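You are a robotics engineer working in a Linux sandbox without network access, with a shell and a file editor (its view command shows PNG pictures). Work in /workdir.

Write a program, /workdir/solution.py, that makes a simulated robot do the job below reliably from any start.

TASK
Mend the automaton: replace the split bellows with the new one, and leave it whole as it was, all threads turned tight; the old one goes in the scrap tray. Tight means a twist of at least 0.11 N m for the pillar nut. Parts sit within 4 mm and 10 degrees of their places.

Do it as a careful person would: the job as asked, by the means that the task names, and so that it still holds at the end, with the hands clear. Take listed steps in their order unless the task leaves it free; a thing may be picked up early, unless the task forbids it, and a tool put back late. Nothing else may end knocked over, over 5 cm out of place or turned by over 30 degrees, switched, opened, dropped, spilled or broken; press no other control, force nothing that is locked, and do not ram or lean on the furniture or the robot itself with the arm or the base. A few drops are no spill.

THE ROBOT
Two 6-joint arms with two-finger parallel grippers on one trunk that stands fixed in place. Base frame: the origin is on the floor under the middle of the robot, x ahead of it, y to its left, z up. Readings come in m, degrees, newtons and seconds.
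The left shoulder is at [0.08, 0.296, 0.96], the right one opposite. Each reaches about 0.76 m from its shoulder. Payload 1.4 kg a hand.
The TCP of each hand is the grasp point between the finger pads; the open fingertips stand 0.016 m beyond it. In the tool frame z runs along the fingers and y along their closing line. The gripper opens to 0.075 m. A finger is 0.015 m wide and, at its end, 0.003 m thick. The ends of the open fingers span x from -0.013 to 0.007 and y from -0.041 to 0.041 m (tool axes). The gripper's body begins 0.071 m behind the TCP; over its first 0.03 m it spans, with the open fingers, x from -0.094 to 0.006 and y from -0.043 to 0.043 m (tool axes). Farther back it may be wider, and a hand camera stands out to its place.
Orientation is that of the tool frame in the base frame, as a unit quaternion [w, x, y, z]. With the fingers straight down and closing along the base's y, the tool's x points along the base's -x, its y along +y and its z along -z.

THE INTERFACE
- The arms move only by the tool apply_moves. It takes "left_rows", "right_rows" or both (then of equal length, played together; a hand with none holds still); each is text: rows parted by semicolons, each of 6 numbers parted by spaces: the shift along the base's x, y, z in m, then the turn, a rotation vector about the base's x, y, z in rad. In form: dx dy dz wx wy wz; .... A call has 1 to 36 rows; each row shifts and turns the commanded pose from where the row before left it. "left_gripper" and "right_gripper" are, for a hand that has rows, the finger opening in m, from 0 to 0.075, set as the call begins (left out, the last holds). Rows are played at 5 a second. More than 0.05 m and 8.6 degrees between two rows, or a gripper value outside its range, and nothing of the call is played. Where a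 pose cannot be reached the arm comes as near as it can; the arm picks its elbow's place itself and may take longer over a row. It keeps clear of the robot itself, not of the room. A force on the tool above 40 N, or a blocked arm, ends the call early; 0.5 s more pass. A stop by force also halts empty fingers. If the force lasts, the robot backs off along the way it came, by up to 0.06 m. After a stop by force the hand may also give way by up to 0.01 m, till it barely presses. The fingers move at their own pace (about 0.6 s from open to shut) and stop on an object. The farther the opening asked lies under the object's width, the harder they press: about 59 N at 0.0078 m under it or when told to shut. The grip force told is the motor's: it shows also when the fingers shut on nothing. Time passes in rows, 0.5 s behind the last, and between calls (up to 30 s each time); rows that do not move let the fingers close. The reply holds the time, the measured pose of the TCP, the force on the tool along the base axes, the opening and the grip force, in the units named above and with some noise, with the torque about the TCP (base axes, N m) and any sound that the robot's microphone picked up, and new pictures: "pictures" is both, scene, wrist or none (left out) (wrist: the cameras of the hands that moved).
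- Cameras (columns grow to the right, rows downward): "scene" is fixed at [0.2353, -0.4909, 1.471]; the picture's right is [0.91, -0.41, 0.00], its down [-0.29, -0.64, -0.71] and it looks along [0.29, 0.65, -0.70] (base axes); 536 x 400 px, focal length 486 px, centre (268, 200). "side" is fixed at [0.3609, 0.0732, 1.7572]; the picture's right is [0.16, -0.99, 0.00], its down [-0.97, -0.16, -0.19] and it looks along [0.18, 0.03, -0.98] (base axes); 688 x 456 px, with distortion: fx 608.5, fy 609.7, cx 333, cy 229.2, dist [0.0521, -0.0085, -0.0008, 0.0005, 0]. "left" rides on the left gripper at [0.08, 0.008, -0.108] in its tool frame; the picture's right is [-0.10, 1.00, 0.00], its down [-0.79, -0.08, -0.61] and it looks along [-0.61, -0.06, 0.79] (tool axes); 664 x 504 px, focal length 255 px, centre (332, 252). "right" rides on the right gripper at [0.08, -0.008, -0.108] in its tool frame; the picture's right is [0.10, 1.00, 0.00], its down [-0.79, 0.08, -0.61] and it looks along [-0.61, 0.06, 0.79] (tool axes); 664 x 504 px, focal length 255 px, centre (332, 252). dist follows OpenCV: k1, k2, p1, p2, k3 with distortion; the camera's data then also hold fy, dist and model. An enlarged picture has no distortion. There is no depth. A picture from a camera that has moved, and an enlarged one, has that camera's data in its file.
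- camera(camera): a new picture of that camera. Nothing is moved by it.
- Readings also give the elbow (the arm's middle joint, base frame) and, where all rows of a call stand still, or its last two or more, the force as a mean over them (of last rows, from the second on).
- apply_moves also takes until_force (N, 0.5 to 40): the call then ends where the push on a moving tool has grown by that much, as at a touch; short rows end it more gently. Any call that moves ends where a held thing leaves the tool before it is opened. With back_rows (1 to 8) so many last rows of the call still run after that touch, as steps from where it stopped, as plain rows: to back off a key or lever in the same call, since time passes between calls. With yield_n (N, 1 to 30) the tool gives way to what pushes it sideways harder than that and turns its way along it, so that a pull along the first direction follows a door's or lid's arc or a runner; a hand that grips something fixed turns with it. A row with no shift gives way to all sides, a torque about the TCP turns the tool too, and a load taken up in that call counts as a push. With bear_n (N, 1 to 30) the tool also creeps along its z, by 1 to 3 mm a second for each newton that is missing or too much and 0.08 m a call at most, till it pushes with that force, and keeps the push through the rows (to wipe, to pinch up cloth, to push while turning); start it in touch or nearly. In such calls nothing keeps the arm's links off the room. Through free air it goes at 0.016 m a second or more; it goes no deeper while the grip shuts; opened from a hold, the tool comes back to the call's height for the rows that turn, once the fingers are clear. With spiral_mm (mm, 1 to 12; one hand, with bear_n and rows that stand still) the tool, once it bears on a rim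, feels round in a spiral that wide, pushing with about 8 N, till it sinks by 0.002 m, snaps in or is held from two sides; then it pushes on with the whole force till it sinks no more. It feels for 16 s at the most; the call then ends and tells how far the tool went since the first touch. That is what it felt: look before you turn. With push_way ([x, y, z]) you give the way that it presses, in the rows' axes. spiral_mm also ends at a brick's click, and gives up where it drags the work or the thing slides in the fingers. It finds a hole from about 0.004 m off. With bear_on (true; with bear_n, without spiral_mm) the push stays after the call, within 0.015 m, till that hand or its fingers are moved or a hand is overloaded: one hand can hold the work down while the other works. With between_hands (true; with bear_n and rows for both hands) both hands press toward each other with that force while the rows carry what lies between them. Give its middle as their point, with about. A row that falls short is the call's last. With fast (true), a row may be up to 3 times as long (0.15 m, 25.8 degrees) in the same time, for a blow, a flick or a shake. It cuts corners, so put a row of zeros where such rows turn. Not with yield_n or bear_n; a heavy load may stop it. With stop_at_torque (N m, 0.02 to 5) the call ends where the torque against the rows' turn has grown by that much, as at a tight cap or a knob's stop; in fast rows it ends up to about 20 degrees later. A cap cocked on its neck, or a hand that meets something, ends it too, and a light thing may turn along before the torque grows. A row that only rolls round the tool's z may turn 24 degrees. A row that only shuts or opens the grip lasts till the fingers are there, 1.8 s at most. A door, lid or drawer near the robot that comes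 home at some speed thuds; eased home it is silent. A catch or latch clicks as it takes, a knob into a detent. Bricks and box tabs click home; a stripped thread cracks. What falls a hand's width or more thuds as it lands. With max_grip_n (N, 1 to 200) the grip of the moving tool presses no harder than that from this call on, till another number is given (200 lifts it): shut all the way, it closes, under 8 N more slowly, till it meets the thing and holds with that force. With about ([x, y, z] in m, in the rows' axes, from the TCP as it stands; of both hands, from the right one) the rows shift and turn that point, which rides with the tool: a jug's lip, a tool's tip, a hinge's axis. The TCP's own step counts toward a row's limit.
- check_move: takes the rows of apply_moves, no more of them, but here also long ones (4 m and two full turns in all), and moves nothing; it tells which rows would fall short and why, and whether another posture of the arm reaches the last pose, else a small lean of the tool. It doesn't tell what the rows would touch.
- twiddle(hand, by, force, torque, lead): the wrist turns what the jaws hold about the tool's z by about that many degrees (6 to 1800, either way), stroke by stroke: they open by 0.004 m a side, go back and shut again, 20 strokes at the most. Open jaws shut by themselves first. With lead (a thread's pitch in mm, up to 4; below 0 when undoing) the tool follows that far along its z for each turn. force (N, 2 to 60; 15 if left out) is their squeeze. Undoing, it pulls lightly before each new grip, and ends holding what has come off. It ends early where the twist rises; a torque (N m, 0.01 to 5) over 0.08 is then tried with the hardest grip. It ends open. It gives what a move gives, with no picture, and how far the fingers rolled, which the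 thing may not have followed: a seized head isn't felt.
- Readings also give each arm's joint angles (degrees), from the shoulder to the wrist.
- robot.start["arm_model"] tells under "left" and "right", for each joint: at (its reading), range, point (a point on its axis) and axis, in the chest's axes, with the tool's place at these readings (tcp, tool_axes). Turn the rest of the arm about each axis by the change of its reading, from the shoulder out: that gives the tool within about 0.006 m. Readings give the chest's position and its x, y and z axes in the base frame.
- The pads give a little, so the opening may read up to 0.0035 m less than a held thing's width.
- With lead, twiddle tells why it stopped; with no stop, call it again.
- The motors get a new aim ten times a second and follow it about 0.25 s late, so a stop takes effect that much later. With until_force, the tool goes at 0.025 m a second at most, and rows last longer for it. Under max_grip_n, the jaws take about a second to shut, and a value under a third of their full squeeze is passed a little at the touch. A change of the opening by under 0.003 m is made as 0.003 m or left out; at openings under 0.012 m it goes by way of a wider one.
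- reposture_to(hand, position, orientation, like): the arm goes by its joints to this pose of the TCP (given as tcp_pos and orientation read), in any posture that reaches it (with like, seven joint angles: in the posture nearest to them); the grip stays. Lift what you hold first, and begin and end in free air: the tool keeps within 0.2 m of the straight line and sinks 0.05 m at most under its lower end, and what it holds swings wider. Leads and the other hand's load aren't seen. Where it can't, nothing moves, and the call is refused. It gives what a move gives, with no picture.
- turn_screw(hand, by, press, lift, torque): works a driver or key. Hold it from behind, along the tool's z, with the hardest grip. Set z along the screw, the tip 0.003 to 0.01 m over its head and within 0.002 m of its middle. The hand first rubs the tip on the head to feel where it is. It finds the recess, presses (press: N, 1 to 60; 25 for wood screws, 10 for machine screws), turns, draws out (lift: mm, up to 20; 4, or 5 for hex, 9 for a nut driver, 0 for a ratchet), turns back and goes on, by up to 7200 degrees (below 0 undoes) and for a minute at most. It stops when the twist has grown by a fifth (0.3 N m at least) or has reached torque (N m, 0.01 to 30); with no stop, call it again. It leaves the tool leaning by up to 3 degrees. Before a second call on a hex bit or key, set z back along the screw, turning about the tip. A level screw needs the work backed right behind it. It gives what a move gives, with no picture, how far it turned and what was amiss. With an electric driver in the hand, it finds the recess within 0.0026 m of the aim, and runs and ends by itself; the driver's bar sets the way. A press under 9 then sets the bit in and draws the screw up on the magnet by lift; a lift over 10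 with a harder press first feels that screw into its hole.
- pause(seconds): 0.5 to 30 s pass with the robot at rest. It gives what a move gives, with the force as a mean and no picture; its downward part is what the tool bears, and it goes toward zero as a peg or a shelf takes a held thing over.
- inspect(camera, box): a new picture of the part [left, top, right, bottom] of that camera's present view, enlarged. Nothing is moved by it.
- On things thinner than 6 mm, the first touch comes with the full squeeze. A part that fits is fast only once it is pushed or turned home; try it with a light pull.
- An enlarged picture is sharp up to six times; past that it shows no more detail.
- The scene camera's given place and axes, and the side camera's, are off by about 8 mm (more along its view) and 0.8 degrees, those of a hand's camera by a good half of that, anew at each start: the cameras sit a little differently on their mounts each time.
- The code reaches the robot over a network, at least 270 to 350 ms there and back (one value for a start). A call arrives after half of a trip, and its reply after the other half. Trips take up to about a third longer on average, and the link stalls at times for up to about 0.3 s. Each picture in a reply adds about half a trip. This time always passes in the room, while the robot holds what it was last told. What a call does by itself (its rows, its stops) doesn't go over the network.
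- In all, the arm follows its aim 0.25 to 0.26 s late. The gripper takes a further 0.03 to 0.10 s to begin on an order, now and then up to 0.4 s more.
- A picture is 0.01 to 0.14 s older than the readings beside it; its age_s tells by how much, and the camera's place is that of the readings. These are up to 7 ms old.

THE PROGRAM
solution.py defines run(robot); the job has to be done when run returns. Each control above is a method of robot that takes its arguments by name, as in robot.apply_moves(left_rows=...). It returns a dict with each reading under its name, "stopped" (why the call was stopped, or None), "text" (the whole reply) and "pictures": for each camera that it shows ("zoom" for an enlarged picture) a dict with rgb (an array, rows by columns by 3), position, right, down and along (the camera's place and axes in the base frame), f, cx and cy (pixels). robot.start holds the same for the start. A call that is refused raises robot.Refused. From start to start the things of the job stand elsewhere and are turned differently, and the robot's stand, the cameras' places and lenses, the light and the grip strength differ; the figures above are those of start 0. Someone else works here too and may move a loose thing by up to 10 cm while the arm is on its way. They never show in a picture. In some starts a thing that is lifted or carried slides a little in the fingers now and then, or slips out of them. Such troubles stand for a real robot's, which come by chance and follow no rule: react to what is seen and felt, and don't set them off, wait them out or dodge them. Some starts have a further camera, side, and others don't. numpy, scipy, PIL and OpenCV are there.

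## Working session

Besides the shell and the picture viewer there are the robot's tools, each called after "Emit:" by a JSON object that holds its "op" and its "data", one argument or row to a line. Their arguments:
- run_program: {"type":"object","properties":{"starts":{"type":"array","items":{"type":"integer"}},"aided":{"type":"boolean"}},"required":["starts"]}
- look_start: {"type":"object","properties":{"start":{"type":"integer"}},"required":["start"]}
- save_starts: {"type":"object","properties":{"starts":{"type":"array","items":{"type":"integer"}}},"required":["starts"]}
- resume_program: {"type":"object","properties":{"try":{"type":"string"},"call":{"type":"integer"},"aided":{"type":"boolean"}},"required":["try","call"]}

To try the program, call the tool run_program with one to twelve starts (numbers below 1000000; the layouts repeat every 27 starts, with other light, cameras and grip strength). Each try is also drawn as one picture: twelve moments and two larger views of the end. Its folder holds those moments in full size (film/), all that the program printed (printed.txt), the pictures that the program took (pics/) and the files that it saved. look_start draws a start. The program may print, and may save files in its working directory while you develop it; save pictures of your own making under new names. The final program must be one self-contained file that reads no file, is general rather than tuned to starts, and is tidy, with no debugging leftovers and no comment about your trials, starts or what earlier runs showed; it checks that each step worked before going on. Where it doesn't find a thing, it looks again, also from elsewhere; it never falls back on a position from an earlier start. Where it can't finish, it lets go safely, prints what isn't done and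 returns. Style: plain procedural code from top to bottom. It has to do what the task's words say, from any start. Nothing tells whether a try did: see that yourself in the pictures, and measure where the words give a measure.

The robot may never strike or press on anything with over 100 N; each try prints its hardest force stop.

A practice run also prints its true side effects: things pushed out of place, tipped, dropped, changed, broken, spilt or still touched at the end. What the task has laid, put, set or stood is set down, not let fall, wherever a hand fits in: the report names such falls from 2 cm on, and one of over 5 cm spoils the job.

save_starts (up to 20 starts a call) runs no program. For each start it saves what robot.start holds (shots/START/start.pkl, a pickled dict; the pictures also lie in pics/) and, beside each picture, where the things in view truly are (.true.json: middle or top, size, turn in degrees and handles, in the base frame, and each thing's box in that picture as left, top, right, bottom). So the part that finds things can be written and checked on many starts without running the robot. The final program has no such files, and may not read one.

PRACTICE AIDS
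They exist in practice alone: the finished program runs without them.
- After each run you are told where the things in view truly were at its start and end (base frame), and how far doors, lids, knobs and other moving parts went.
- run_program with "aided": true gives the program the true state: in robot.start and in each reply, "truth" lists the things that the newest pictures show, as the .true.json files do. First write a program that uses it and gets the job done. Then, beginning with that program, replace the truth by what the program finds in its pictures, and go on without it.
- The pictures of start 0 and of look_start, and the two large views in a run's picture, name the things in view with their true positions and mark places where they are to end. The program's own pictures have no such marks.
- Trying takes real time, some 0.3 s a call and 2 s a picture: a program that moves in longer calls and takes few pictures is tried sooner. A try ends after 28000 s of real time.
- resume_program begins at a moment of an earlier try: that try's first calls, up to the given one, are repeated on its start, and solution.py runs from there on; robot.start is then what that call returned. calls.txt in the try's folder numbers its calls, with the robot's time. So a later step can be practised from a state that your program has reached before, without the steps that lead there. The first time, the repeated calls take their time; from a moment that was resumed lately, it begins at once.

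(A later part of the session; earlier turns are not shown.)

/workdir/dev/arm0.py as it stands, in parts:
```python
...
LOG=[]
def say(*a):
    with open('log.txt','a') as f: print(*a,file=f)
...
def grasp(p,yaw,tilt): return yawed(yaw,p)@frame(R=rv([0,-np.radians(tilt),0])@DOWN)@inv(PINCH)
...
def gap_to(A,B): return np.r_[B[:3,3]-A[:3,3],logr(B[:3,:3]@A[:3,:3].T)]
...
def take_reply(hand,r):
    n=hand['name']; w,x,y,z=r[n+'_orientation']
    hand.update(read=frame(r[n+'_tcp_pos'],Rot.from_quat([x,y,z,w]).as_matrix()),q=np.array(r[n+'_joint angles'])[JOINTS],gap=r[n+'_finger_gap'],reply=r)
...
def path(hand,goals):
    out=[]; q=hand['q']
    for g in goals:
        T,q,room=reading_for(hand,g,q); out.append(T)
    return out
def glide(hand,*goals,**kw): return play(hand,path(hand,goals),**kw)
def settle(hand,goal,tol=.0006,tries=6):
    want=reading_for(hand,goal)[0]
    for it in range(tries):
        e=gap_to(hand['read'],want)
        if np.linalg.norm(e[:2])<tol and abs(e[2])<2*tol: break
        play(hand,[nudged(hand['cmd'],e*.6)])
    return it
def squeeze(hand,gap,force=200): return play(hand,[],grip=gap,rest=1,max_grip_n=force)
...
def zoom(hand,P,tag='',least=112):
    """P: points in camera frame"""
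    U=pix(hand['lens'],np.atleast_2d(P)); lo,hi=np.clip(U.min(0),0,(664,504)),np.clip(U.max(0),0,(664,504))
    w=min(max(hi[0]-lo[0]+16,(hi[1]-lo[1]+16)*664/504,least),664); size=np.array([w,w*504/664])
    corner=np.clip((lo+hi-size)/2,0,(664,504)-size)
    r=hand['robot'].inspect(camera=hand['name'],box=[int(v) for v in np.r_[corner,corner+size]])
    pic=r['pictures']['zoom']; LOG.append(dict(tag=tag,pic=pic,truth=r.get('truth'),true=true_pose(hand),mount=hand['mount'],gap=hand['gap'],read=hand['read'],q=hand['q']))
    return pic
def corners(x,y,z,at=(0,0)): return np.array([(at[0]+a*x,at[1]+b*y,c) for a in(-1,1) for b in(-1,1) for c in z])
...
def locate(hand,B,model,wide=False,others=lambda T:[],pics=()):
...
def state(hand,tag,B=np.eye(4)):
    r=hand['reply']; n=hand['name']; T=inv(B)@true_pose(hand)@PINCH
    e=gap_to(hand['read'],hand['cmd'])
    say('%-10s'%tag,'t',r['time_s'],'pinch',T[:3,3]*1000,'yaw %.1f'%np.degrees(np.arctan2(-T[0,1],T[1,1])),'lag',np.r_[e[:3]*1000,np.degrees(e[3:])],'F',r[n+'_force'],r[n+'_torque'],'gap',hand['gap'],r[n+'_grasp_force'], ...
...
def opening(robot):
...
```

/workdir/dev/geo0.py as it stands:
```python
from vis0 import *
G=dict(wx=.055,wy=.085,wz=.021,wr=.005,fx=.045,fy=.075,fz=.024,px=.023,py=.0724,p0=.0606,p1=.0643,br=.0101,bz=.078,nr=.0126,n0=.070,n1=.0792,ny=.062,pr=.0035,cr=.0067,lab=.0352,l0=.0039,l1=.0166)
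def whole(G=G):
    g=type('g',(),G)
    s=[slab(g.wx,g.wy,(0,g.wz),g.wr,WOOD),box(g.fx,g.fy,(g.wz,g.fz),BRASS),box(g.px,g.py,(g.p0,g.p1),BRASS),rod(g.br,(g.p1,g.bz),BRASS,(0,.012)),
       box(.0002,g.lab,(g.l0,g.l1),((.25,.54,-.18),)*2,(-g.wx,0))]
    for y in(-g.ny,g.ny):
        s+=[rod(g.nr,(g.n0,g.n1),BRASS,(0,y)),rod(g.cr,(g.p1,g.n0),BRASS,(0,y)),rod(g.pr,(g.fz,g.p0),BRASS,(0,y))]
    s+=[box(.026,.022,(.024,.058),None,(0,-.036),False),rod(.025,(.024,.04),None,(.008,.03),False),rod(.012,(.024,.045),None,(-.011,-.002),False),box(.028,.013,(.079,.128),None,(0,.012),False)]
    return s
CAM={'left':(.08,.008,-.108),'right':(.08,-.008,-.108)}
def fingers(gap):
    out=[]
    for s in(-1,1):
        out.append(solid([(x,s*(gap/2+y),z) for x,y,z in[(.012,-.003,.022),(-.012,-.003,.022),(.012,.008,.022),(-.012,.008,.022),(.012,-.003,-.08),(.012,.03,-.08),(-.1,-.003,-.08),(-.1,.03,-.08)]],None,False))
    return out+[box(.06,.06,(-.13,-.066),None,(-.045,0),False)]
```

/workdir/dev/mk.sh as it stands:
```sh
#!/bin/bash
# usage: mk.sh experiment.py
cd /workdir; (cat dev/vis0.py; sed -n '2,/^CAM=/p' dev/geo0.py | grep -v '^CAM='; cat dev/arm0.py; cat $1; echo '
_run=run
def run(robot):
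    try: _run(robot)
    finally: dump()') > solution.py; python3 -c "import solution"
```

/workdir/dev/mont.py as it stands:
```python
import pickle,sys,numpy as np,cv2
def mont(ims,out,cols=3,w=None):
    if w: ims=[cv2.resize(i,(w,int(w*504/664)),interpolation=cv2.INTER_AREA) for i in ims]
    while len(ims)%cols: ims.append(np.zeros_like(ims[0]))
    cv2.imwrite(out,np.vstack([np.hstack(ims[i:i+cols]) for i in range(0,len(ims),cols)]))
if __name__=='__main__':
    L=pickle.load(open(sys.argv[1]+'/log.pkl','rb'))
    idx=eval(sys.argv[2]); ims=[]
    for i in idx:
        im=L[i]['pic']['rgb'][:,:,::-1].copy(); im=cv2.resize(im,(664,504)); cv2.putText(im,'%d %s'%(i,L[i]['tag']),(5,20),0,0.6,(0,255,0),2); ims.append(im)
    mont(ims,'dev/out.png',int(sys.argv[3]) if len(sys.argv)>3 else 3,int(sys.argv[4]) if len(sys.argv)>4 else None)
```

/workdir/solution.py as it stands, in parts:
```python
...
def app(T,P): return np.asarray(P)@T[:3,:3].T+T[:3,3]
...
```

View /workdir/dev/out.png

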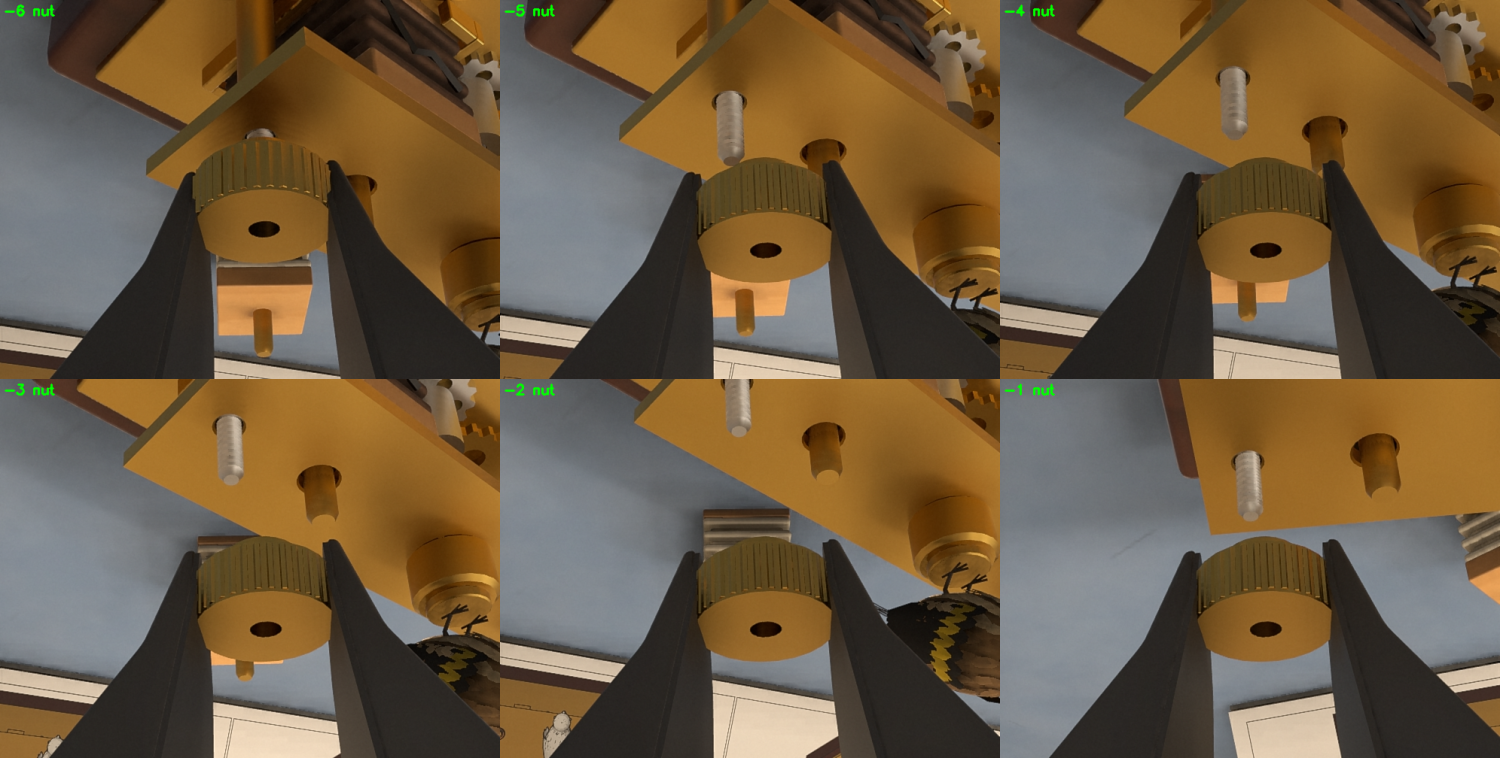

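```bash
cd /workdir
cat > dev/e3.py <<'EOF'
import time
def tr(L,names):
    zoom(L,app(L['mount'],corners(.035,.035,(0,.04))),'nut')
    say('   TRUTH',[(t['name'][:8],t['centre'],t['yaw'],t['tilt']) for t in LOG[-1]['truth'] if t['name'] in names])
def run(robot):
    t0=time.time(); say('wall',t0%10000)
    L,R,B,W=opening(robot); say('wall',time.time()-t0,L['reply']['time_s'])
    N=np.array([0,.062,.0745]); tilt=15
    squeeze(L,.034)
    for yaw in(50,0,-70):
        glide(L,B@grasp(N+(0,0,.07),yaw,tilt),rest=1); locate(L,B,W)
    g=B@grasp(N+(0,0,.02),-70,tilt); glide(L,g,rest=1); locate(L,B,W)
    g=B@grasp(N,-70,tilt); glide(L,g,pace=.01); settle(L,g); locate(L,B,W); settle(L,g)
    say('wall',time.time()-t0,L['reply']['time_s'])
    for per in(8,12,20,24):
        ys=np.linspace(-70,50,int(120/per)+1)
        for grip,yy,z in((0,ys,4),(.034,ys[::-1],2)):
            P=path(L,[B@grasp(N,y,tilt) for y in yy[1:]]); rows=[np.zeros(6)]*z+[gap_to(a,b) for a,b in zip([L['cmd']]+P,P)]
            t1=time.time(); s1=L['reply']['time_s']
            r=robot.apply_moves(left_rows=';'.join(' '.join('%.6f'%v for v in e) for e in rows),left_gripper=grip,max_grip_n=30,fast=per>8); take_reply(L,r); L['cmd']=P[-1]
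            state(L,'per %d'%per,B); say('    dt wall %.1f sim %.1f rows %d'%(time.time()-t1,r['time_s']-s1,len(rows)),r['stopped'])
        tr(L,('pillar nut','movement bed'))
    glide(L,B@grasp(N+(0,0,.08),-70,tilt))
    F=np.array([0,.012,.103])
    glide(L,B@grasp(F+(0,0,.05),0,25),grip=.04,rest=1); locate(L,B,W)
    g=B@grasp(F,0,25); glide(L,g,pace=.01); settle(L,g); locate(L,B,W); settle(L,g)
    squeeze(L,0,25); state(L,'finch',B)
    for dz in(3,6,9,12,16,20):
        glide(L,B@grasp(F+(0,0,dz/1000),0,25),rest=1); state(L,'pull%d'%dz,B); tr(L,('clockwork finch','movement bed'))
    say('wall',time.time()-t0,L['reply']['time_s'],time.time()%10000)
EOF
dev/mk.sh dev/e3.py
```

```text
(no output)
```

Emit:
{"op": "run_program", "data": {
  "starts": [0,8,9,3],
  "aided": true
}}

```text
start 0: the program ran to its end; ended at 87 s after 55 calls; force stops 0; side effects: sb bird is still touched; picture: runs/008_start0/film.png
truly, at the start (base frame, m): great wheel middle [0.538, 0.17, 0.772], turned -90.0 degrees; song pinion middle [0.519, 0.138, 0.774], turned -90.0 degrees; new bellows middle [0.635, 0.173, 0.765], turned 129.0 degrees; top plate middle [0.53, 0.14, 0.809], turned -90.0 degrees; pillar nut middle [0.53, 0.202, 0.811], turned -90.0 degrees; pillar nut middle [0.53, 0.078, 0.811], turned -90.0 degrees; clockwork finch middle [0.531, 0.152, 0.837], turned -90.0 degrees; split bellows middle [0.53, 0.104, 0.789], turned -90.0 degrees; scrap top [0.476, -0.131, 0.744], turned -54.0 degrees; scrap tray middle [0.476, -0.131, 0.751], turned -54.0 degrees; movement bed middle [0.53, 0.14, 0.779], turned -90.0 degrees; finch rest middle [0.554, 0.423, 0.749], turned -87.0 degrees
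truly, at the end (base frame, m): great wheel middle [0.538, 0.17, 0.772], turned -90.0 degrees; song pinion middle [0.519, 0.138, 0.774], turned -90.0 degrees; new bellows middle [0.635, 0.173, 0.765], turned 129.0 degrees; top plate middle [0.53, 0.14, 0.809], turned -90.0 degrees; pillar nut middle [0.53, 0.202, 0.813], turned 27.0 degrees; pillar nut middle [0.53, 0.078, 0.811], turned -90.0 degrees; clockwork finch middle [0.529, 0.151, 0.855], turned -90.0 degrees; split bellows middle [0.53, 0.104, 0.789], turned -90.0 degrees; scrap top [0.476, -0.131, 0.744], turned -54.0 degrees; movement bed middle [0.53, 0.14, 0.779], turned -90.0 degrees; finch rest middle [0.554, 0.423, 0.749], turned -87.0 degrees; scrap tray middle [0.476, -0.131, 0.751], turned -54.0 degrees; automaton leaflet middle [0.828, 0.275, 0.873], turned -76.0 degrees

start 8: the program ran to its end; ended at 97 s after 63 calls; force stops 0; side effects: none; picture: runs/008_start8/film.png
truly, at the start (base frame, m): great wheel middle [0.438, 0.12, 0.772], turned -90.0 degrees; song pinion middle [0.419, 0.088, 0.774], turned -90.0 degrees; new bellows middle [0.504, 0.235, 0.765], turned 10.0 degrees; top plate middle [0.43, 0.09, 0.809], turned -90.0 degrees; pillar nut middle [0.43, 0.152, 0.811], turned -90.0 degrees; pillar nut middle [0.43, 0.028, 0.811], turned -90.0 degrees; clockwork finch middle [0.431, 0.102, 0.837], turned -90.0 degrees; split bellows middle [0.43, 0.054, 0.789], turned -90.0 degrees; scrap top [0.521, -0.211, 0.744], turned -66.0 degrees; finch rest middle [0.381, 0.249, 0.749], turned -121.0 degrees; movement bed middle [0.43, 0.09, 0.779], turned -90.0 degrees; scrap tray middle [0.521, -0.211, 0.751], turned -66.0 degrees
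truly, at the end (base frame, m): great wheel middle [0.419, 0.11, 0.772], turned -80.0 degrees; song pinion middle [0.406, 0.075, 0.774], turned -78.0 degrees; new bellows middle [0.504, 0.235, 0.765], turned 10.0 degrees; top plate middle [0.417, 0.079, 0.809], turned -80.0 degrees; pillar nut middle [0.405, 0.14, 0.812], turned 118.0 degrees; pillar nut middle [0.428, 0.018, 0.811], turned -79.0 degrees; clockwork finch middle [0.415, 0.09, 0.837], turned -78.0 degrees; split bellows middle [0.424, 0.043, 0.789], turned -80.0 degrees; scrap top [0.521, -0.211, 0.744], turned -66.0 degrees; movement bed middle [0.416, 0.079, 0.779], turned -80.0 degrees; finch rest middle [0.381, 0.249, 0.749], turned -121.0 degrees; automaton leaflet middle [0.756, 0.154, 0.873], turned -90.0 degrees; scrap tray middle [0.521, -0.211, 0.751], turned -66.0 degrees

start 9: the program ran to its end; ended at 106 s after 67 calls; force stops 1, the hardest at 40 N; side effects: sb bird is still touched; picture: runs/008_start9/film.png
truly, at the start (base frame, m): great wheel middle [0.538, 0.07, 0.772], turned -90.0 degrees; song pinion middle [0.519, 0.038, 0.774], turned -90.0 degrees; new bellows middle [0.573, 0.282, 0.765], turned -100.0 degrees; top plate middle [0.53, 0.04, 0.809], turned -90.0 degrees; pillar nut middle [0.53, 0.102, 0.811], turned -90.0 degrees; pillar nut middle [0.53, -0.022, 0.811], turned -90.0 degrees; clockwork finch middle [0.531, 0.052, 0.837], turned -90.0 degrees; split bellows middle [0.53, 0.004, 0.789], turned -90.0 degrees; scrap top [0.431, -0.142, 0.744], turned -78.0 degrees; finch rest middle [0.422, 0.129, 0.749], turned -96.0 degrees; scrap tray middle [0.431, -0.142, 0.751], turned -78.0 degrees; movement bed middle [0.53, 0.04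, 0.779], turned -90.0 degrees
truly, at the end (base frame, m): great wheel middle [0.538, 0.07, 0.772], turned -90.0 degrees; song pinion middle [0.519, 0.038, 0.774], turned -90.0 degrees; new bellows middle [0.573, 0.282, 0.765], turned -100.0 degrees; top plate middle [0.53, 0.04, 0.809], turned -90.0 degrees; pillar nut middle [0.53, 0.102, 0.811], turned -91.0 degrees; pillar nut middle [0.53, -0.022, 0.811], turned -90.0 degrees; clockwork finch middle [0.532, 0.052, 0.842], turned -91.0 degrees; split bellows middle [0.53, 0.004, 0.789], turned -90.0 degrees; scrap top [0.431, -0.142, 0.744], turned -78.0 degrees; movement bed middle [0.53, 0.04, 0.779], turned -90.0 degrees; finch rest middle [0.422, 0.129, 0.749], turned -96.0 degrees; scrap tray middle [0.431, -0.142, 0.751], turned -78.0 degrees; automaton leaflet middle [0.783, -0.052, 0.873], turned -74.0 degrees

start 3: the program ran to its end; ended at 105 s after 69 calls; force stops 5, the hardest at 49 N; side effects: sb bird is still touched; picture: runs/008_start3/film.png
truly, at the start (base frame, m): great wheel middle [0.438, 0.17, 0.772], turned -90.0 degrees; song pinion middle [0.419, 0.138, 0.774], turned -90.0 degrees; new bellows middle [0.567, 0.299, 0.765], turned 65.0 degrees; top plate middle [0.43, 0.14, 0.809], turned -90.0 degrees; pillar nut middle [0.43, 0.202, 0.811], turned -90.0 degrees; pillar nut middle [0.43, 0.078, 0.811], turned -90.0 degrees; clockwork finch middle [0.431, 0.152, 0.837], turned -90.0 degrees; split bellows middle [0.43, 0.104, 0.789], turned -90.0 degrees; scrap top [0.355, -0.166, 0.744], turned -65.0 degrees; scrap tray middle [0.355, -0.166, 0.751], turned -65.0 degrees; finch rest middle [0.329, 0.31, 0.749], turned -92.0 degrees; movement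 bed middle [0.43, 0.14, 0.779], turned -90.0 degrees
truly, at the end (base frame, m): great wheel middle [0.438, 0.17, 0.772], turned -90.0 degrees; song pinion middle [0.419, 0.138, 0.774], turned -90.0 degrees; new bellows middle [0.567, 0.299, 0.765], turned 65.0 degrees; top plate middle [0.43, 0.14, 0.809], turned -90.0 degrees; pillar nut middle [0.431, 0.202, 0.811], turned -95.0 degrees; pillar nut middle [0.43, 0.078, 0.811], turned -90.0 degrees; clockwork finch middle [0.433, 0.167, 0.905], turned -87.0 degrees; split bellows middle [0.43, 0.104, 0.789], turned -90.0 degrees; scrap top [0.355, -0.166, 0.744], turned -65.0 degrees; movement bed middle [0.43, 0.14, 0.779], turned -90.0 degrees; finch rest middle [0.329, 0.31, 0.749], turned -92.0 degrees; scrap tray middle [0.355, -0.166, 0.751], turned -65.0 degrees; automaton leaflet middle [0.773, 0.087, 0.873], turned -101.0 degrees
```

```bash
cd /workdir; grep -H ^wall runs/008*/log.txt; R=$(ls -d runs/*_start8 | tail -1); cat $R/log.txt | cut -c1-200 | tail -n +5; python3 dev/mont.py $R "[6,8,12,13,15,-1]" 3 500
```

```text
runs/008_start0/log.txt:wall 2451.7122654914856
runs/008_start0/log.txt:wall 6.847189903259277 7.9
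runs/008_start0/log.txt:wall 28.56619954109192 28.9
runs/008_start0/log.txt:wall 120.22013664245605 85.8 2571.932403564453
runs/008_start3/log.txt:wall 2451.7617797851562
runs/008_start3/log.txt:wall 6.0911033153533936 6.9
runs/008_start3/log.txt:wall 54.14334583282471 36.7
runs/008_start3/log.txt:wall 151.9228959083557 104.0 2603.684677362442
runs/008_start8/log.txt:wall 2451.868726491928
runs/008_start8/log.txt:wall 6.664990425109863 7.9
runs/008_start8/log.txt:wall 45.66636681556702 32.1
runs/008_start8/log.txt:wall 154.31843209266663 96.6 2606.187160253525
runs/008_start9/log.txt:wall 2452.0624883174896
runs/008_start9/log.txt:wall 6.85919976234436 8.4
runs/008_start9/log.txt:wall 52.00844144821167 39.1
runs/008_start9/log.txt:wall 225.30996680259705 105.5 2677.372456550598
locate q 0.45 n 376 innov [-4.52  4.53 -4.34 -1.92 -4.41 -0.88]
locate q 0.53 n 722 innov [-0.63 -0.91  3.9  -0.5   0.61  0.25]
locate q 0.51 n 643 innov [ 3.38  6.84  2.55 -2.11 -0.56 -0.23]
locate q 0.82 n 620 innov [-1.41  0.58 -1.84 -3.08 -1.03  0.49]
locate q 0.75 n 555 innov [ 0.95 -1.14  1.46 -0.77 -0.26 -0.  ]
wall 45.66636681556702 32.1
per 8      t 37.2 pinch [-7.64 72.76 70.69] yaw 50.0 lag [  7.08 -10.5    4.91  -1.56  -1.73   0.13] F [0.4, 0.8, -2.7] [-0.3, -0.27, -0.1] gap 0.0229 33.6 
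    dt wall 20.6 sim 5.1 rows 19 None
per 8      t 41.7 pinch [ 2.09 60.95 76.7 ] yaw -70.0 lag [-1.96  0.98 -2.11 -0.15  0.61 -0.06] F [-7.3, 1.7, 0.1] [0.04, -0.04, 0.04] gap 0.034 0.1 
    dt wall 13.4 sim 4.5 rows 17 None
   TRUTH [('pillar n', [0.43, 0.152, 0.812], 24.0, 0), ('pillar n', [0.43, 0.028, 0.811], -90.0, 0), ('movement', [0.43, 0.09, 0.779], -90.0, 0)]
per 12     t 45.7 pinch [11.61 56.99 79.78] yaw -31.6 lag [ 1.78  6.2   0.61 -0.99  8.52 82.08] F [-0.8, 0.1, 0.0] [-0.03, -0.01, -0.01] gap 0.0 17.3 
    dt wall 9.2 sim 4.0 rows 14 stopped in row 8 (left hand): the held thing left the tool; the commanded pose is now the measured one
per 12     t 49.3 pinch [14.89 38.06 81.4 ] yaw -140.6 lag [-16.45  12.68  -6.6    0.79   8.46  69.8 ] F [-2.9, -0.9, 1.0] [0.03, 0.08, 0.41] gap 0.0337 0.1 
    dt wall 7.7 sim 3.6 rows 12 None
   TRUTH [('pillar n', [0.43, 0.152, 0.812], 106.0, 0), ('pillar n', [0.43, 0.028, 0.811], -90.0, 0), ('movement', [0.43, 0.09, 0.779], -90.0, 0)]
per 20     t 53.9 pinch [ 7.08 55.89 78.64] yaw -22.4 lag [ 5.08  7.6   2.02 -0.95  6.71 73.  ] F [3.6, 0.0, 0.2] [-0.03, 0.06, -0.04] gap 0.0 37.8 
    dt wall 10.5 sim 4.6 rows 10 None
per 20     t 56.7 pinch [ 1.98 35.53 76.75] yaw -140.7 lag [-3.85 15.08 -2.29  3.15  6.   70.11] F [6.3, -4.0, 0.4] [0.12, 0.24, 0.53] gap 0.0337 0.0 
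    dt wall 5.0 sim 2.8 rows 8 None
   TRUTH [('pillar n', [0.406, 0.14, 0.812], 106.0, 0), ('pillar n', [0.428, 0.018, 0.811], -80.0, 0), ('movement', [0.417, 0.079, 0.779], -80.0, 0)]
per 24     t 60.9 pinch [ 7.71 57.37 77.85] yaw -22.3 lag [ 4.38  6.21  2.82 -1.16  6.87 72.86] F [-3.6, 3.5, -1.2] [-0.06, -0.03, -0.1] gap 0.0 39.6 
    dt wall 7.3 sim 4.2 rows 9 None
per 24     t 63.4 pinch [ 2.17 36.38 76.22] yaw -140.8 lag [-4.05 14.28 -1.69  2.77  6.1  70.15] F [-3.0, -1.7, -0.8] [0.11, 0.14, 0.56] gap 0.0337 0.0 
    dt wall 4.6 sim 2.5 rows 7 None
   TRUTH [('pillar n', [0.406, 0.14, 0.812], 115.0, 0), ('pillar n', [0.428, 0.018, 0.811], -79.0, 0), ('movement', [0.417, 0.079, 0.779], -80.0, 0)]
STOP None ['left hand out of reach, approached as far as the arm can: row 3 (row 3: joint 6 at its end (1 is at the shoulder); short by 0.009 m and 1.0 degrees)']
locate q 0.10 n 418 innov [-8.06  4.97  2.85 -0.98 -4.79 -2.04]
locate q 0.13 n 700 innov [-4.85  6.49  1.07 -0.88 -5.29 -1.23]
finch      t 86.6 pinch [ -0.71  12.63 100.76] yaw -0.0 lag [-1.24  3.38 -1.41 -1.45 -0.2   3.16] F [0.0, -0.7, 0.2] [0.01, 0.0, 0.0] gap 0.0 0.6 
pull3      t 87.9 pinch [  4.55   7.9  109.66] yaw -2.4 lag [-2.8   2.61 -4.09 -1.25 -0.23  2.64] F [-2.2, 1.9, 0.1] [-0.05, -0.04, 0.01] gap 0.0 1.2 
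   TRUTH [('clockwor', [0.415, 0.09, 0.837], -78.0, 0), ('movement', [0.416, 0.079, 0.779], -80.0, 0)]
pull6      t 89.6 pinch [  4.7    8.29 110.19] yaw -2.5 lag [-3.14  2.6  -1.47 -1.28 -0.43  2.73] F [4.3, -2.5, 1.0] [0.01, 0.01, 0.07] gap 0.0 0.6 
   TRUTH [('clockwor', [0.415, 0.09, 0.837], -78.0, 0), ('movement', [0.416, 0.079, 0.779], -80.0, 0)]
pull9      t 91.3 pinch [  3.41   8.7  110.95] yaw -2.6 lag [-1.89  2.43  0.8  -1.41 -0.89  2.82] F [1.1, -0.8, -0.1] [-0.01, -0.03, -0.02] gap 0.0 0.4 
   TRUTH [('clockwor', [0.415, 0.09, 0.837], -78.0, 0), ('movement', [0.416, 0.079, 0.779], -80.0, 0)]
pull12     t 93.2 pinch [  3.25   8.83 112.98] yaw -2.6 lag [-1.84  2.56  1.78 -1.44 -0.85  2.8 ] F [0.3, 0.1, -1.9] [0.01, -0.01, 0.05] gap 0.0 1.0 
   TRUTH [('clockwor', [0.415, 0.09, 0.837], -78.0, 0), ('movement', [0.416, 0.079, 0.779], -80.0, 0)]
pull16     t 94.9 pinch [  3.92   7.98 119.05] yaw -2.6 lag [-2.51  3.31 -0.32 -1.4  -0.52  2.78] F [2.1, -1.1, -0.2] [-0.04, 0.0, 0.07] gap 0.0 1.2 
   TRUTH [('clockwor', [0.415, 0.09, 0.837], -78.0, 0), ('movement', [0.416, 0.079, 0.779], -80.0, 0)]
pull20     t 96.6 pinch [  3.34   8.46 121.51] yaw -2.6 lag [-1.98  2.95  1.27 -1.44 -0.76  2.87] F [0.9, -0.9, -0.7] [-0.01, -0.01, 0.02] gap 0.0 0.9 
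   TRUTH [('clockwor', [0.415, 0.09, 0.837], -78.0, 0), ('movement', [0.416, 0.079, 0.779], -80.0, 0)]
wall 154.31843209266663 96.6 2606.187160253525
```

View /workdir/dev/out.png

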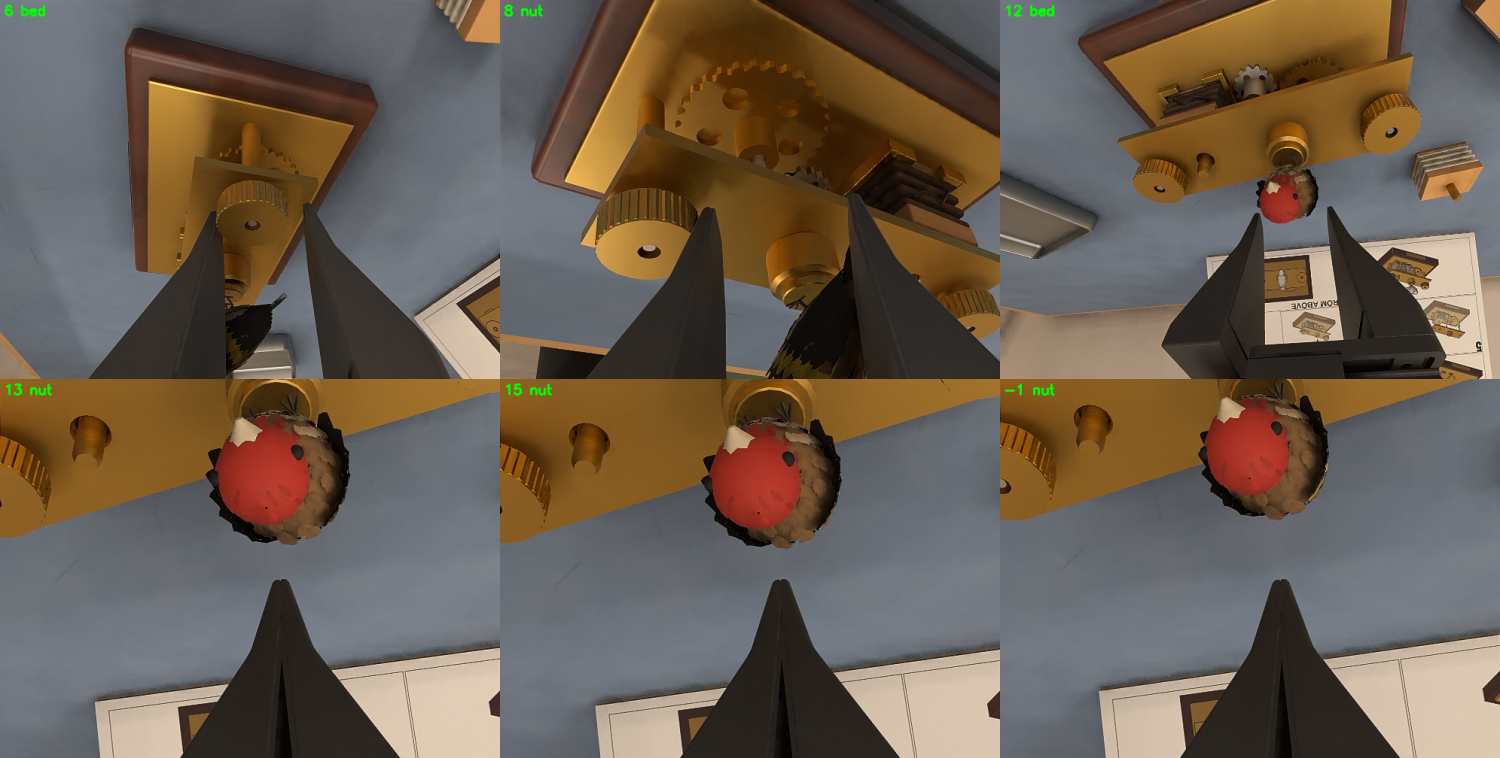

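```bash
cd /workdir
for s in 0 9 3; do echo == $s; grep -v -e TRUTH -e '^wall' runs/008_start$s/log.txt | cut -c1-175 | awk -v s=$s '{ if (s==0 || NR<11 || /pull/ || /finch/) print }'; done; grep TRUTH runs/008_start0/log.txt | cut -c1-170 | tail -6; head -4 runs/008_start8/log.txt
```

```text
== 0
mount [ 5.88  2.47 -3.66  0.    0.    0.  ] 3.7108643 2.9605255 skew [-0.08 82.4  -0.06]
locate q 0.91 n 728 innov [-5.07 -1.41  4.14 -5.08 -1.    1.78]
locate q 0.79 n 410 innov [-0.38 -0.52 -2.04  0.17 -0.42  0.12]
locate q 0.73 n 762 innov [-0.87  1.52 -0.55 -0.73 -0.53 -0.15]
locate q 0.83 n 642 innov [ 0.09  1.33  0.24  0.22 -0.14  0.35]
locate q 0.80 n 607 innov [-0.77  0.65 -0.5  -0.1  -0.    0.05]
locate q 0.74 n 604 innov [-0.69 -0.26 -0.32 -0.48 -0.19 -0.  ]
per 8      t 34.2 pinch [ 0.4  61.79 74.29] yaw 49.1 lag [-0.36  0.3   0.17 -0.47  0.43  0.96] F [4.6, -1.2, 1.3] [-0.03, 0.07, -0.04] gap 0.0224 28.2 
    dt wall 14.4 sim 5.3 rows 19 None
per 8      t 38.6 pinch [-0.2  62.28 74.78] yaw -69.9 lag [ 0.23 -0.31 -0.24  0.23  0.2  -0.14] F [7.7, -2.3, -1.0] [-0.02, 0.11, 0.06] gap 0.0344 0.2 
    dt wall 6.0 sim 4.4 rows 17 None
per 12     t 43.2 pinch [-0.8  60.05 74.81] yaw 49.4 lag [ 0.84  1.9  -0.23  0.06  0.18  0.64] F [-4.8, 1.5, -0.7] [0.03, 0.05, 0.0] gap 0.0236 27.9 
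    dt wall 9.3 sim 4.6 rows 14 None
per 12     t 46.7 pinch [ 0.91 62.81 75.45] yaw -69.7 lag [-0.87 -0.81 -0.94  0.05  0.33 -0.32] F [3.9, -0.9, -0.1] [0.01, 0.01, 0.07] gap 0.0336 0.0 
    dt wall 5.3 sim 3.5 rows 12 None
per 20     t 50.5 pinch [-0.08 61.73 75.78] yaw 49.5 lag [ 0.14  0.3  -1.23 -0.13  0.36  0.5 ] F [4.3, -1.6, -0.9] [0.08, 0.07, -0.08] gap 0.0238 26.3 
    dt wall 7.6 sim 3.8 rows 10 None
per 20     t 53.2 pinch [-0.31 63.39 75.48] yaw -69.9 lag [ 0.33 -1.41 -0.94  0.25  0.04 -0.13] F [-11.3, 2.2, -0.2] [0.02, -0.01, 0.1] gap 0.0338 0.0 
    dt wall 4.1 sim 2.7 rows 8 None
per 24     t 57.0 pinch [-0.68 59.77 74.5 ] yaw 49.6 lag [0.74 2.2  0.07 0.03 0.32 0.4 ] F [-11.7, 2.4, 0.3] [-0.18, -0.25, -0.05] gap 0.0226 29.3 
    dt wall 7.2 sim 3.8 rows 9 None
per 24     t 59.4 pinch [ 0.92 63.3  75.7 ] yaw -69.7 lag [-0.87 -1.31 -1.14  0.3   0.28 -0.31] F [4.0, -1.8, -0.5] [0.05, -0.04, 0.08] gap 0.0335 0.0 
    dt wall 3.5 sim 2.4 rows 7 None
locate q 0.84 n 502 innov [ 1.65  0.58 -0.41  0.22  0.89  0.02]
locate q 0.65 n 714 innov [-1.    0.92  0.11 -0.23 -0.76 -0.23]
finch      t 75.5 pinch [ -0.54  11.41 101.18] yaw 0.1 lag [ 1.3   0.75  0.    0.05  0.24 -0.02] F [-1.4, -0.5, 0.2] [-0.03, 0.01, 0.02] gap 0.0203 21.7 
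pull3      t 76.7 pinch [ -1.06  11.92 102.06] yaw 0.1 lag [ 0.98  0.09  3.91  0.02 -0.26 -0.07] F [2.1, -0.9, -0.8] [0.04, 0.03, -0.02] gap 0.0203 21.7 
pull6      t 78.6 pinch [ -0.92  11.78 105.27] yaw 0.1 lag [ 0.83  0.24  3.72  0.01 -0.28 -0.07] F [-0.4, -0.4, -1.5] [-0.01, -0.03, 0.02] gap 0.0203 21.5 
pull9      t 80.4 pinch [ -0.7   13.18 107.17] yaw 0.2 lag [ 0.59 -1.11  4.83  0.04 -0.28 -0.18] F [-3.6, 2.5, -2.1] [-0.02, -0.07, 0.02] gap 0.0203 21.6 
pull12     t 82.2 pinch [ -0.95  11.49 109.94] yaw 0.1 lag [ 0.84  0.54  5.03  0.01 -0.3  -0.07] F [0.0, -0.6, -1.4] [-0.03, -0.08, -0.01] gap 0.0203 21.4 
pull16     t 84.0 pinch [ -2.33  12.49 114.18] yaw 0.1 lag [ 2.18 -0.49  4.74 -0.11 -0.56 -0.11] F [-0.8, -0.4, -1.3] [0.03, -0.03, -0.03] gap 0.0203 22.0 
pull20     t 85.8 pinch [ -1.74  12.19 118.32] yaw 0.1 lag [ 1.61 -0.21  4.56 -0.11 -0.57 -0.11] F [0.2, 0.3, -0.9] [-0.02, -0.03, 0.0] gap 0.0203 21.7 
== 9
mount [  6.62  -3.59 -11.25   0.     0.     0.  ] 2.6461575 2.5908053 skew [-1.2 86.5 -0.9]
locate q 0.93 n 737 innov [-8.56  5.68  3.33  2.89  2.23 -2.6 ]
locate q 0.33 n 432 innov [ 3.45 -0.02  4.49 -1.46  3.98 -1.11]
locate q 0.71 n 770 innov [-0.16  2.08  0.02  0.25 -1.15  0.51]
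STOP None ["left hand out of reach, approached as far as the arm can: row 10 (row 10: the arm can't take that pose from this posture; short by 0.002 m and 3.0 degrees)"]
locate q 0.17 n 640 innov [ 6.03 -6.48 -9.94  0.89  2.41  0.29]
locate q 0.58 n 563 innov [5.85 1.11 6.59 3.26 1.83 0.24]
locate q 0.52 n 598 innov [ 0.94  3.45  5.53 -0.34  0.24  0.43]
STOP stopped in row 1 (left hand): the force on the tool passed its limit at 40 N (the readings are from after the stop); the commanded pose is now the measured one []
per 8      t 45.5 pinch [10.   59.93 78.61] yaw 49.1 lag [-9.44  2.25 -4.41 -0.24  1.78  0.87] F [1.7, -0.1, 4.3] [0.08, 0.1, -0.05] gap 0.0 45.4 
finch      t 94.6 pinch [  0.57  11.09 103.44] yaw 0.2 lag [-3.61  3.23 13.32 -0.44  0.49  0.57] F [2.3, -1.6, -0.5] [-0.01, 0.03, -0.01] gap 0.0202 23.0 
pull3      t 95.9 pinch [  0.74  10.34 100.95] yaw -0.5 lag [-0.67  1.68  5.09 -0.27  0.22  0.46] F [-4.2, 2.7, 2.0] [-0.05, 0.01, -0.02] gap 0.0202 23.1 
pull6      t 97.8 pinch [  0.94  10.64 101.25] yaw -0.5 lag [-0.94  1.32  7.78 -0.28  0.22  0.45] F [-1.8, 0.9, 2.4] [0.05, 0.12, -0.02] gap 0.0202 23.5 
pull9      t 99.7 pinch [  0.86  10.48 101.35] yaw -0.5 lag [-0.91  1.46 10.66 -0.39  0.23  0.42] F [-3.6, 2.0, 0.7] [0.04, 0.09, -0.01] gap 0.0202 23.2 
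pull12     t 101.6 pinch [  0.88  10.15 102.03] yaw -0.4 lag [-0.97  1.8  13.04 -0.5   0.12  0.39] F [-1.5, 1.3, 0.9] [0.0, 0.07, 0.02] gap 0.0202 23.1 
pull16     t 103.7 pinch [  1.11  10.38 104.17] yaw -0.4 lag [-1.26  1.53 14.91 -0.51  0.12  0.38] F [-8.5, 5.2, -0.4] [-0.05, -0.09, 0.01] gap 0.0202 23.3 
pull20     t 105.5 pinch [  1.12   9.57 107.6 ] yaw -0.6 lag [-1.24  2.35 15.47 -0.43  0.02  0.52] F [6.4, -4.2, 0.4] [-0.03, 0.06, -0.02] gap 0.0202 23.7 
== 3
mount [  5.45  -4.07 -15.48   0.     0.     0.  ] 1.4975135 3.1929574 skew [-0.88 88.3  -0.66]
locate q 0.91 n 733 innov [-13.97  -4.8   11.28   0.14  -2.42   2.27]
locate q 0.34 n 469 innov [ -8.3  -10.5   22.14  -1.31  -0.09  -1.29]
locate q 0.45 n 739 innov [-8.33 -0.51 -6.53 -0.26 -4.01  0.46]
locate q 0.39 n 631 innov [ 4.92 -4.71  2.75  4.3   2.87  0.18]
locate q 0.36 n 630 innov [-3.75  1.93  8.44  2.84 -1.53 -0.43]
STOP stopped in row 1 (left hand): the force on the tool passed its limit at 49 N (the readings are from after the stop); the commanded pose is now the measured one []
STOP stopped in row 1 (left hand): the force on the tool passed its limit at 45 N (the readings are from after the stop); the commanded pose is now the measured one []
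locate q 0.36 n 632 innov [-3.43  5.82  5.07  0.21 -1.78  0.15]
STOP stopped in row 1 (left hand): the force on the tool passed its limit at 47 N (the readings are from after the stop); the commanded pose is now the measured one []
finch      t 94.3 pinch [  2.09   9.03 105.  ] yaw -0.0 lag [ -2.33  -8.27 -51.83   0.3   -0.74  -3.06] F [2.8, -1.5, 0.0] [-0.04, -0.05, -0.02] gap 0.019 26.6 
pull3      t 95.7 pinch [-11.08  21.77 156.3 ] yaw 3.2 lag [  1.05  -9.89 -48.94  -0.58  -1.17  -3.02] F [-6.5, 2.8, -2.3] [-0.09, -0.07, -0.08] gap 0.019 26.5 
pull6      t 97.3 pinch [-11.03  22.93 160.2 ] yaw 3.3 lag [  0.45 -10.93 -49.6   -0.66  -1.11  -3.16] F [-2.8, 0.7, -3.2] [-0.03, -0.03, 0.01] gap 0.019 26.5 
pull9      t 99.0 pinch [-10.64  22.85 163.62] yaw 3.3 lag [ -0.04 -10.85 -49.64  -0.65  -1.07  -3.16] F [-0.9, -0.3, -1.2] [0.01, -0.05, 0.0] gap 0.019 26.4 
pull12     t 100.8 pinch [-11.05  22.55 165.45] yaw 3.3 lag [  0.5  -10.66 -48.31  -0.64  -1.15  -3.17] F [-0.6, -0.6, -0.4] [-0.01, 0.0, 0.02] gap 0.019 26.3 
pull16     t 102.4 pinch [-11.31  22.9  171.19] yaw 3.3 lag [  0.33 -11.09 -49.42  -0.63  -1.23  -3.18] F [-2.7, 1.5, -1.5] [0.0, -0.09, 0.03] gap 0.019 26.4 
pull20     t 104.0 pinch [-10.87  22.04 176.31] yaw 3.3 lag [ -0.14 -10.2  -50.07  -0.62  -1.18  -3.19] F [-1.0, 0.0, -0.6] [0.03, 0.0, 0.0] gap 0.019 26.3 
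   TRUTH [('clockwor', [0.53, 0.151, 0.839], -90.0, 3), ('movement', [0.53, 0.14, 0.779], -90.0, 0)]
   TRUTH [('clockwor', [0.53, 0.151, 0.842], -90.0, 3), ('movement', [0.53, 0.14, 0.779], -90.0, 0)]
   TRUTH [('clockwor', [0.53, 0.151, 0.844], -90.0, 3), ('movement', [0.53, 0.14, 0.779], -90.0, 0)]
   TRUTH [('clockwor', [0.53, 0.151, 0.847], -90.0, 3), ('movement', [0.53, 0.14, 0.779], -90.0, 0)]
   TRUTH [('clockwor', [0.529, 0.151, 0.851], -90.0, 3), ('movement', [0.53, 0.14, 0.779], -90.0, 0)]
   TRUTH [('clockwor', [0.529, 0.151, 0.855], -90.0, 3), ('movement', [0.53, 0.14, 0.779], -90.0, 0)]
wall 2451.868726491928
mount [  6.66  -3.45 -14.86   0.     0.     0.  ] 2.220975 2.584521 skew [-4.64 88.4  -3.48]
locate q 0.92 n 741 innov [-6.96  8.37 -2.66  6.84  2.42 -4.94]
wall 6.664990425109863 7.9
```

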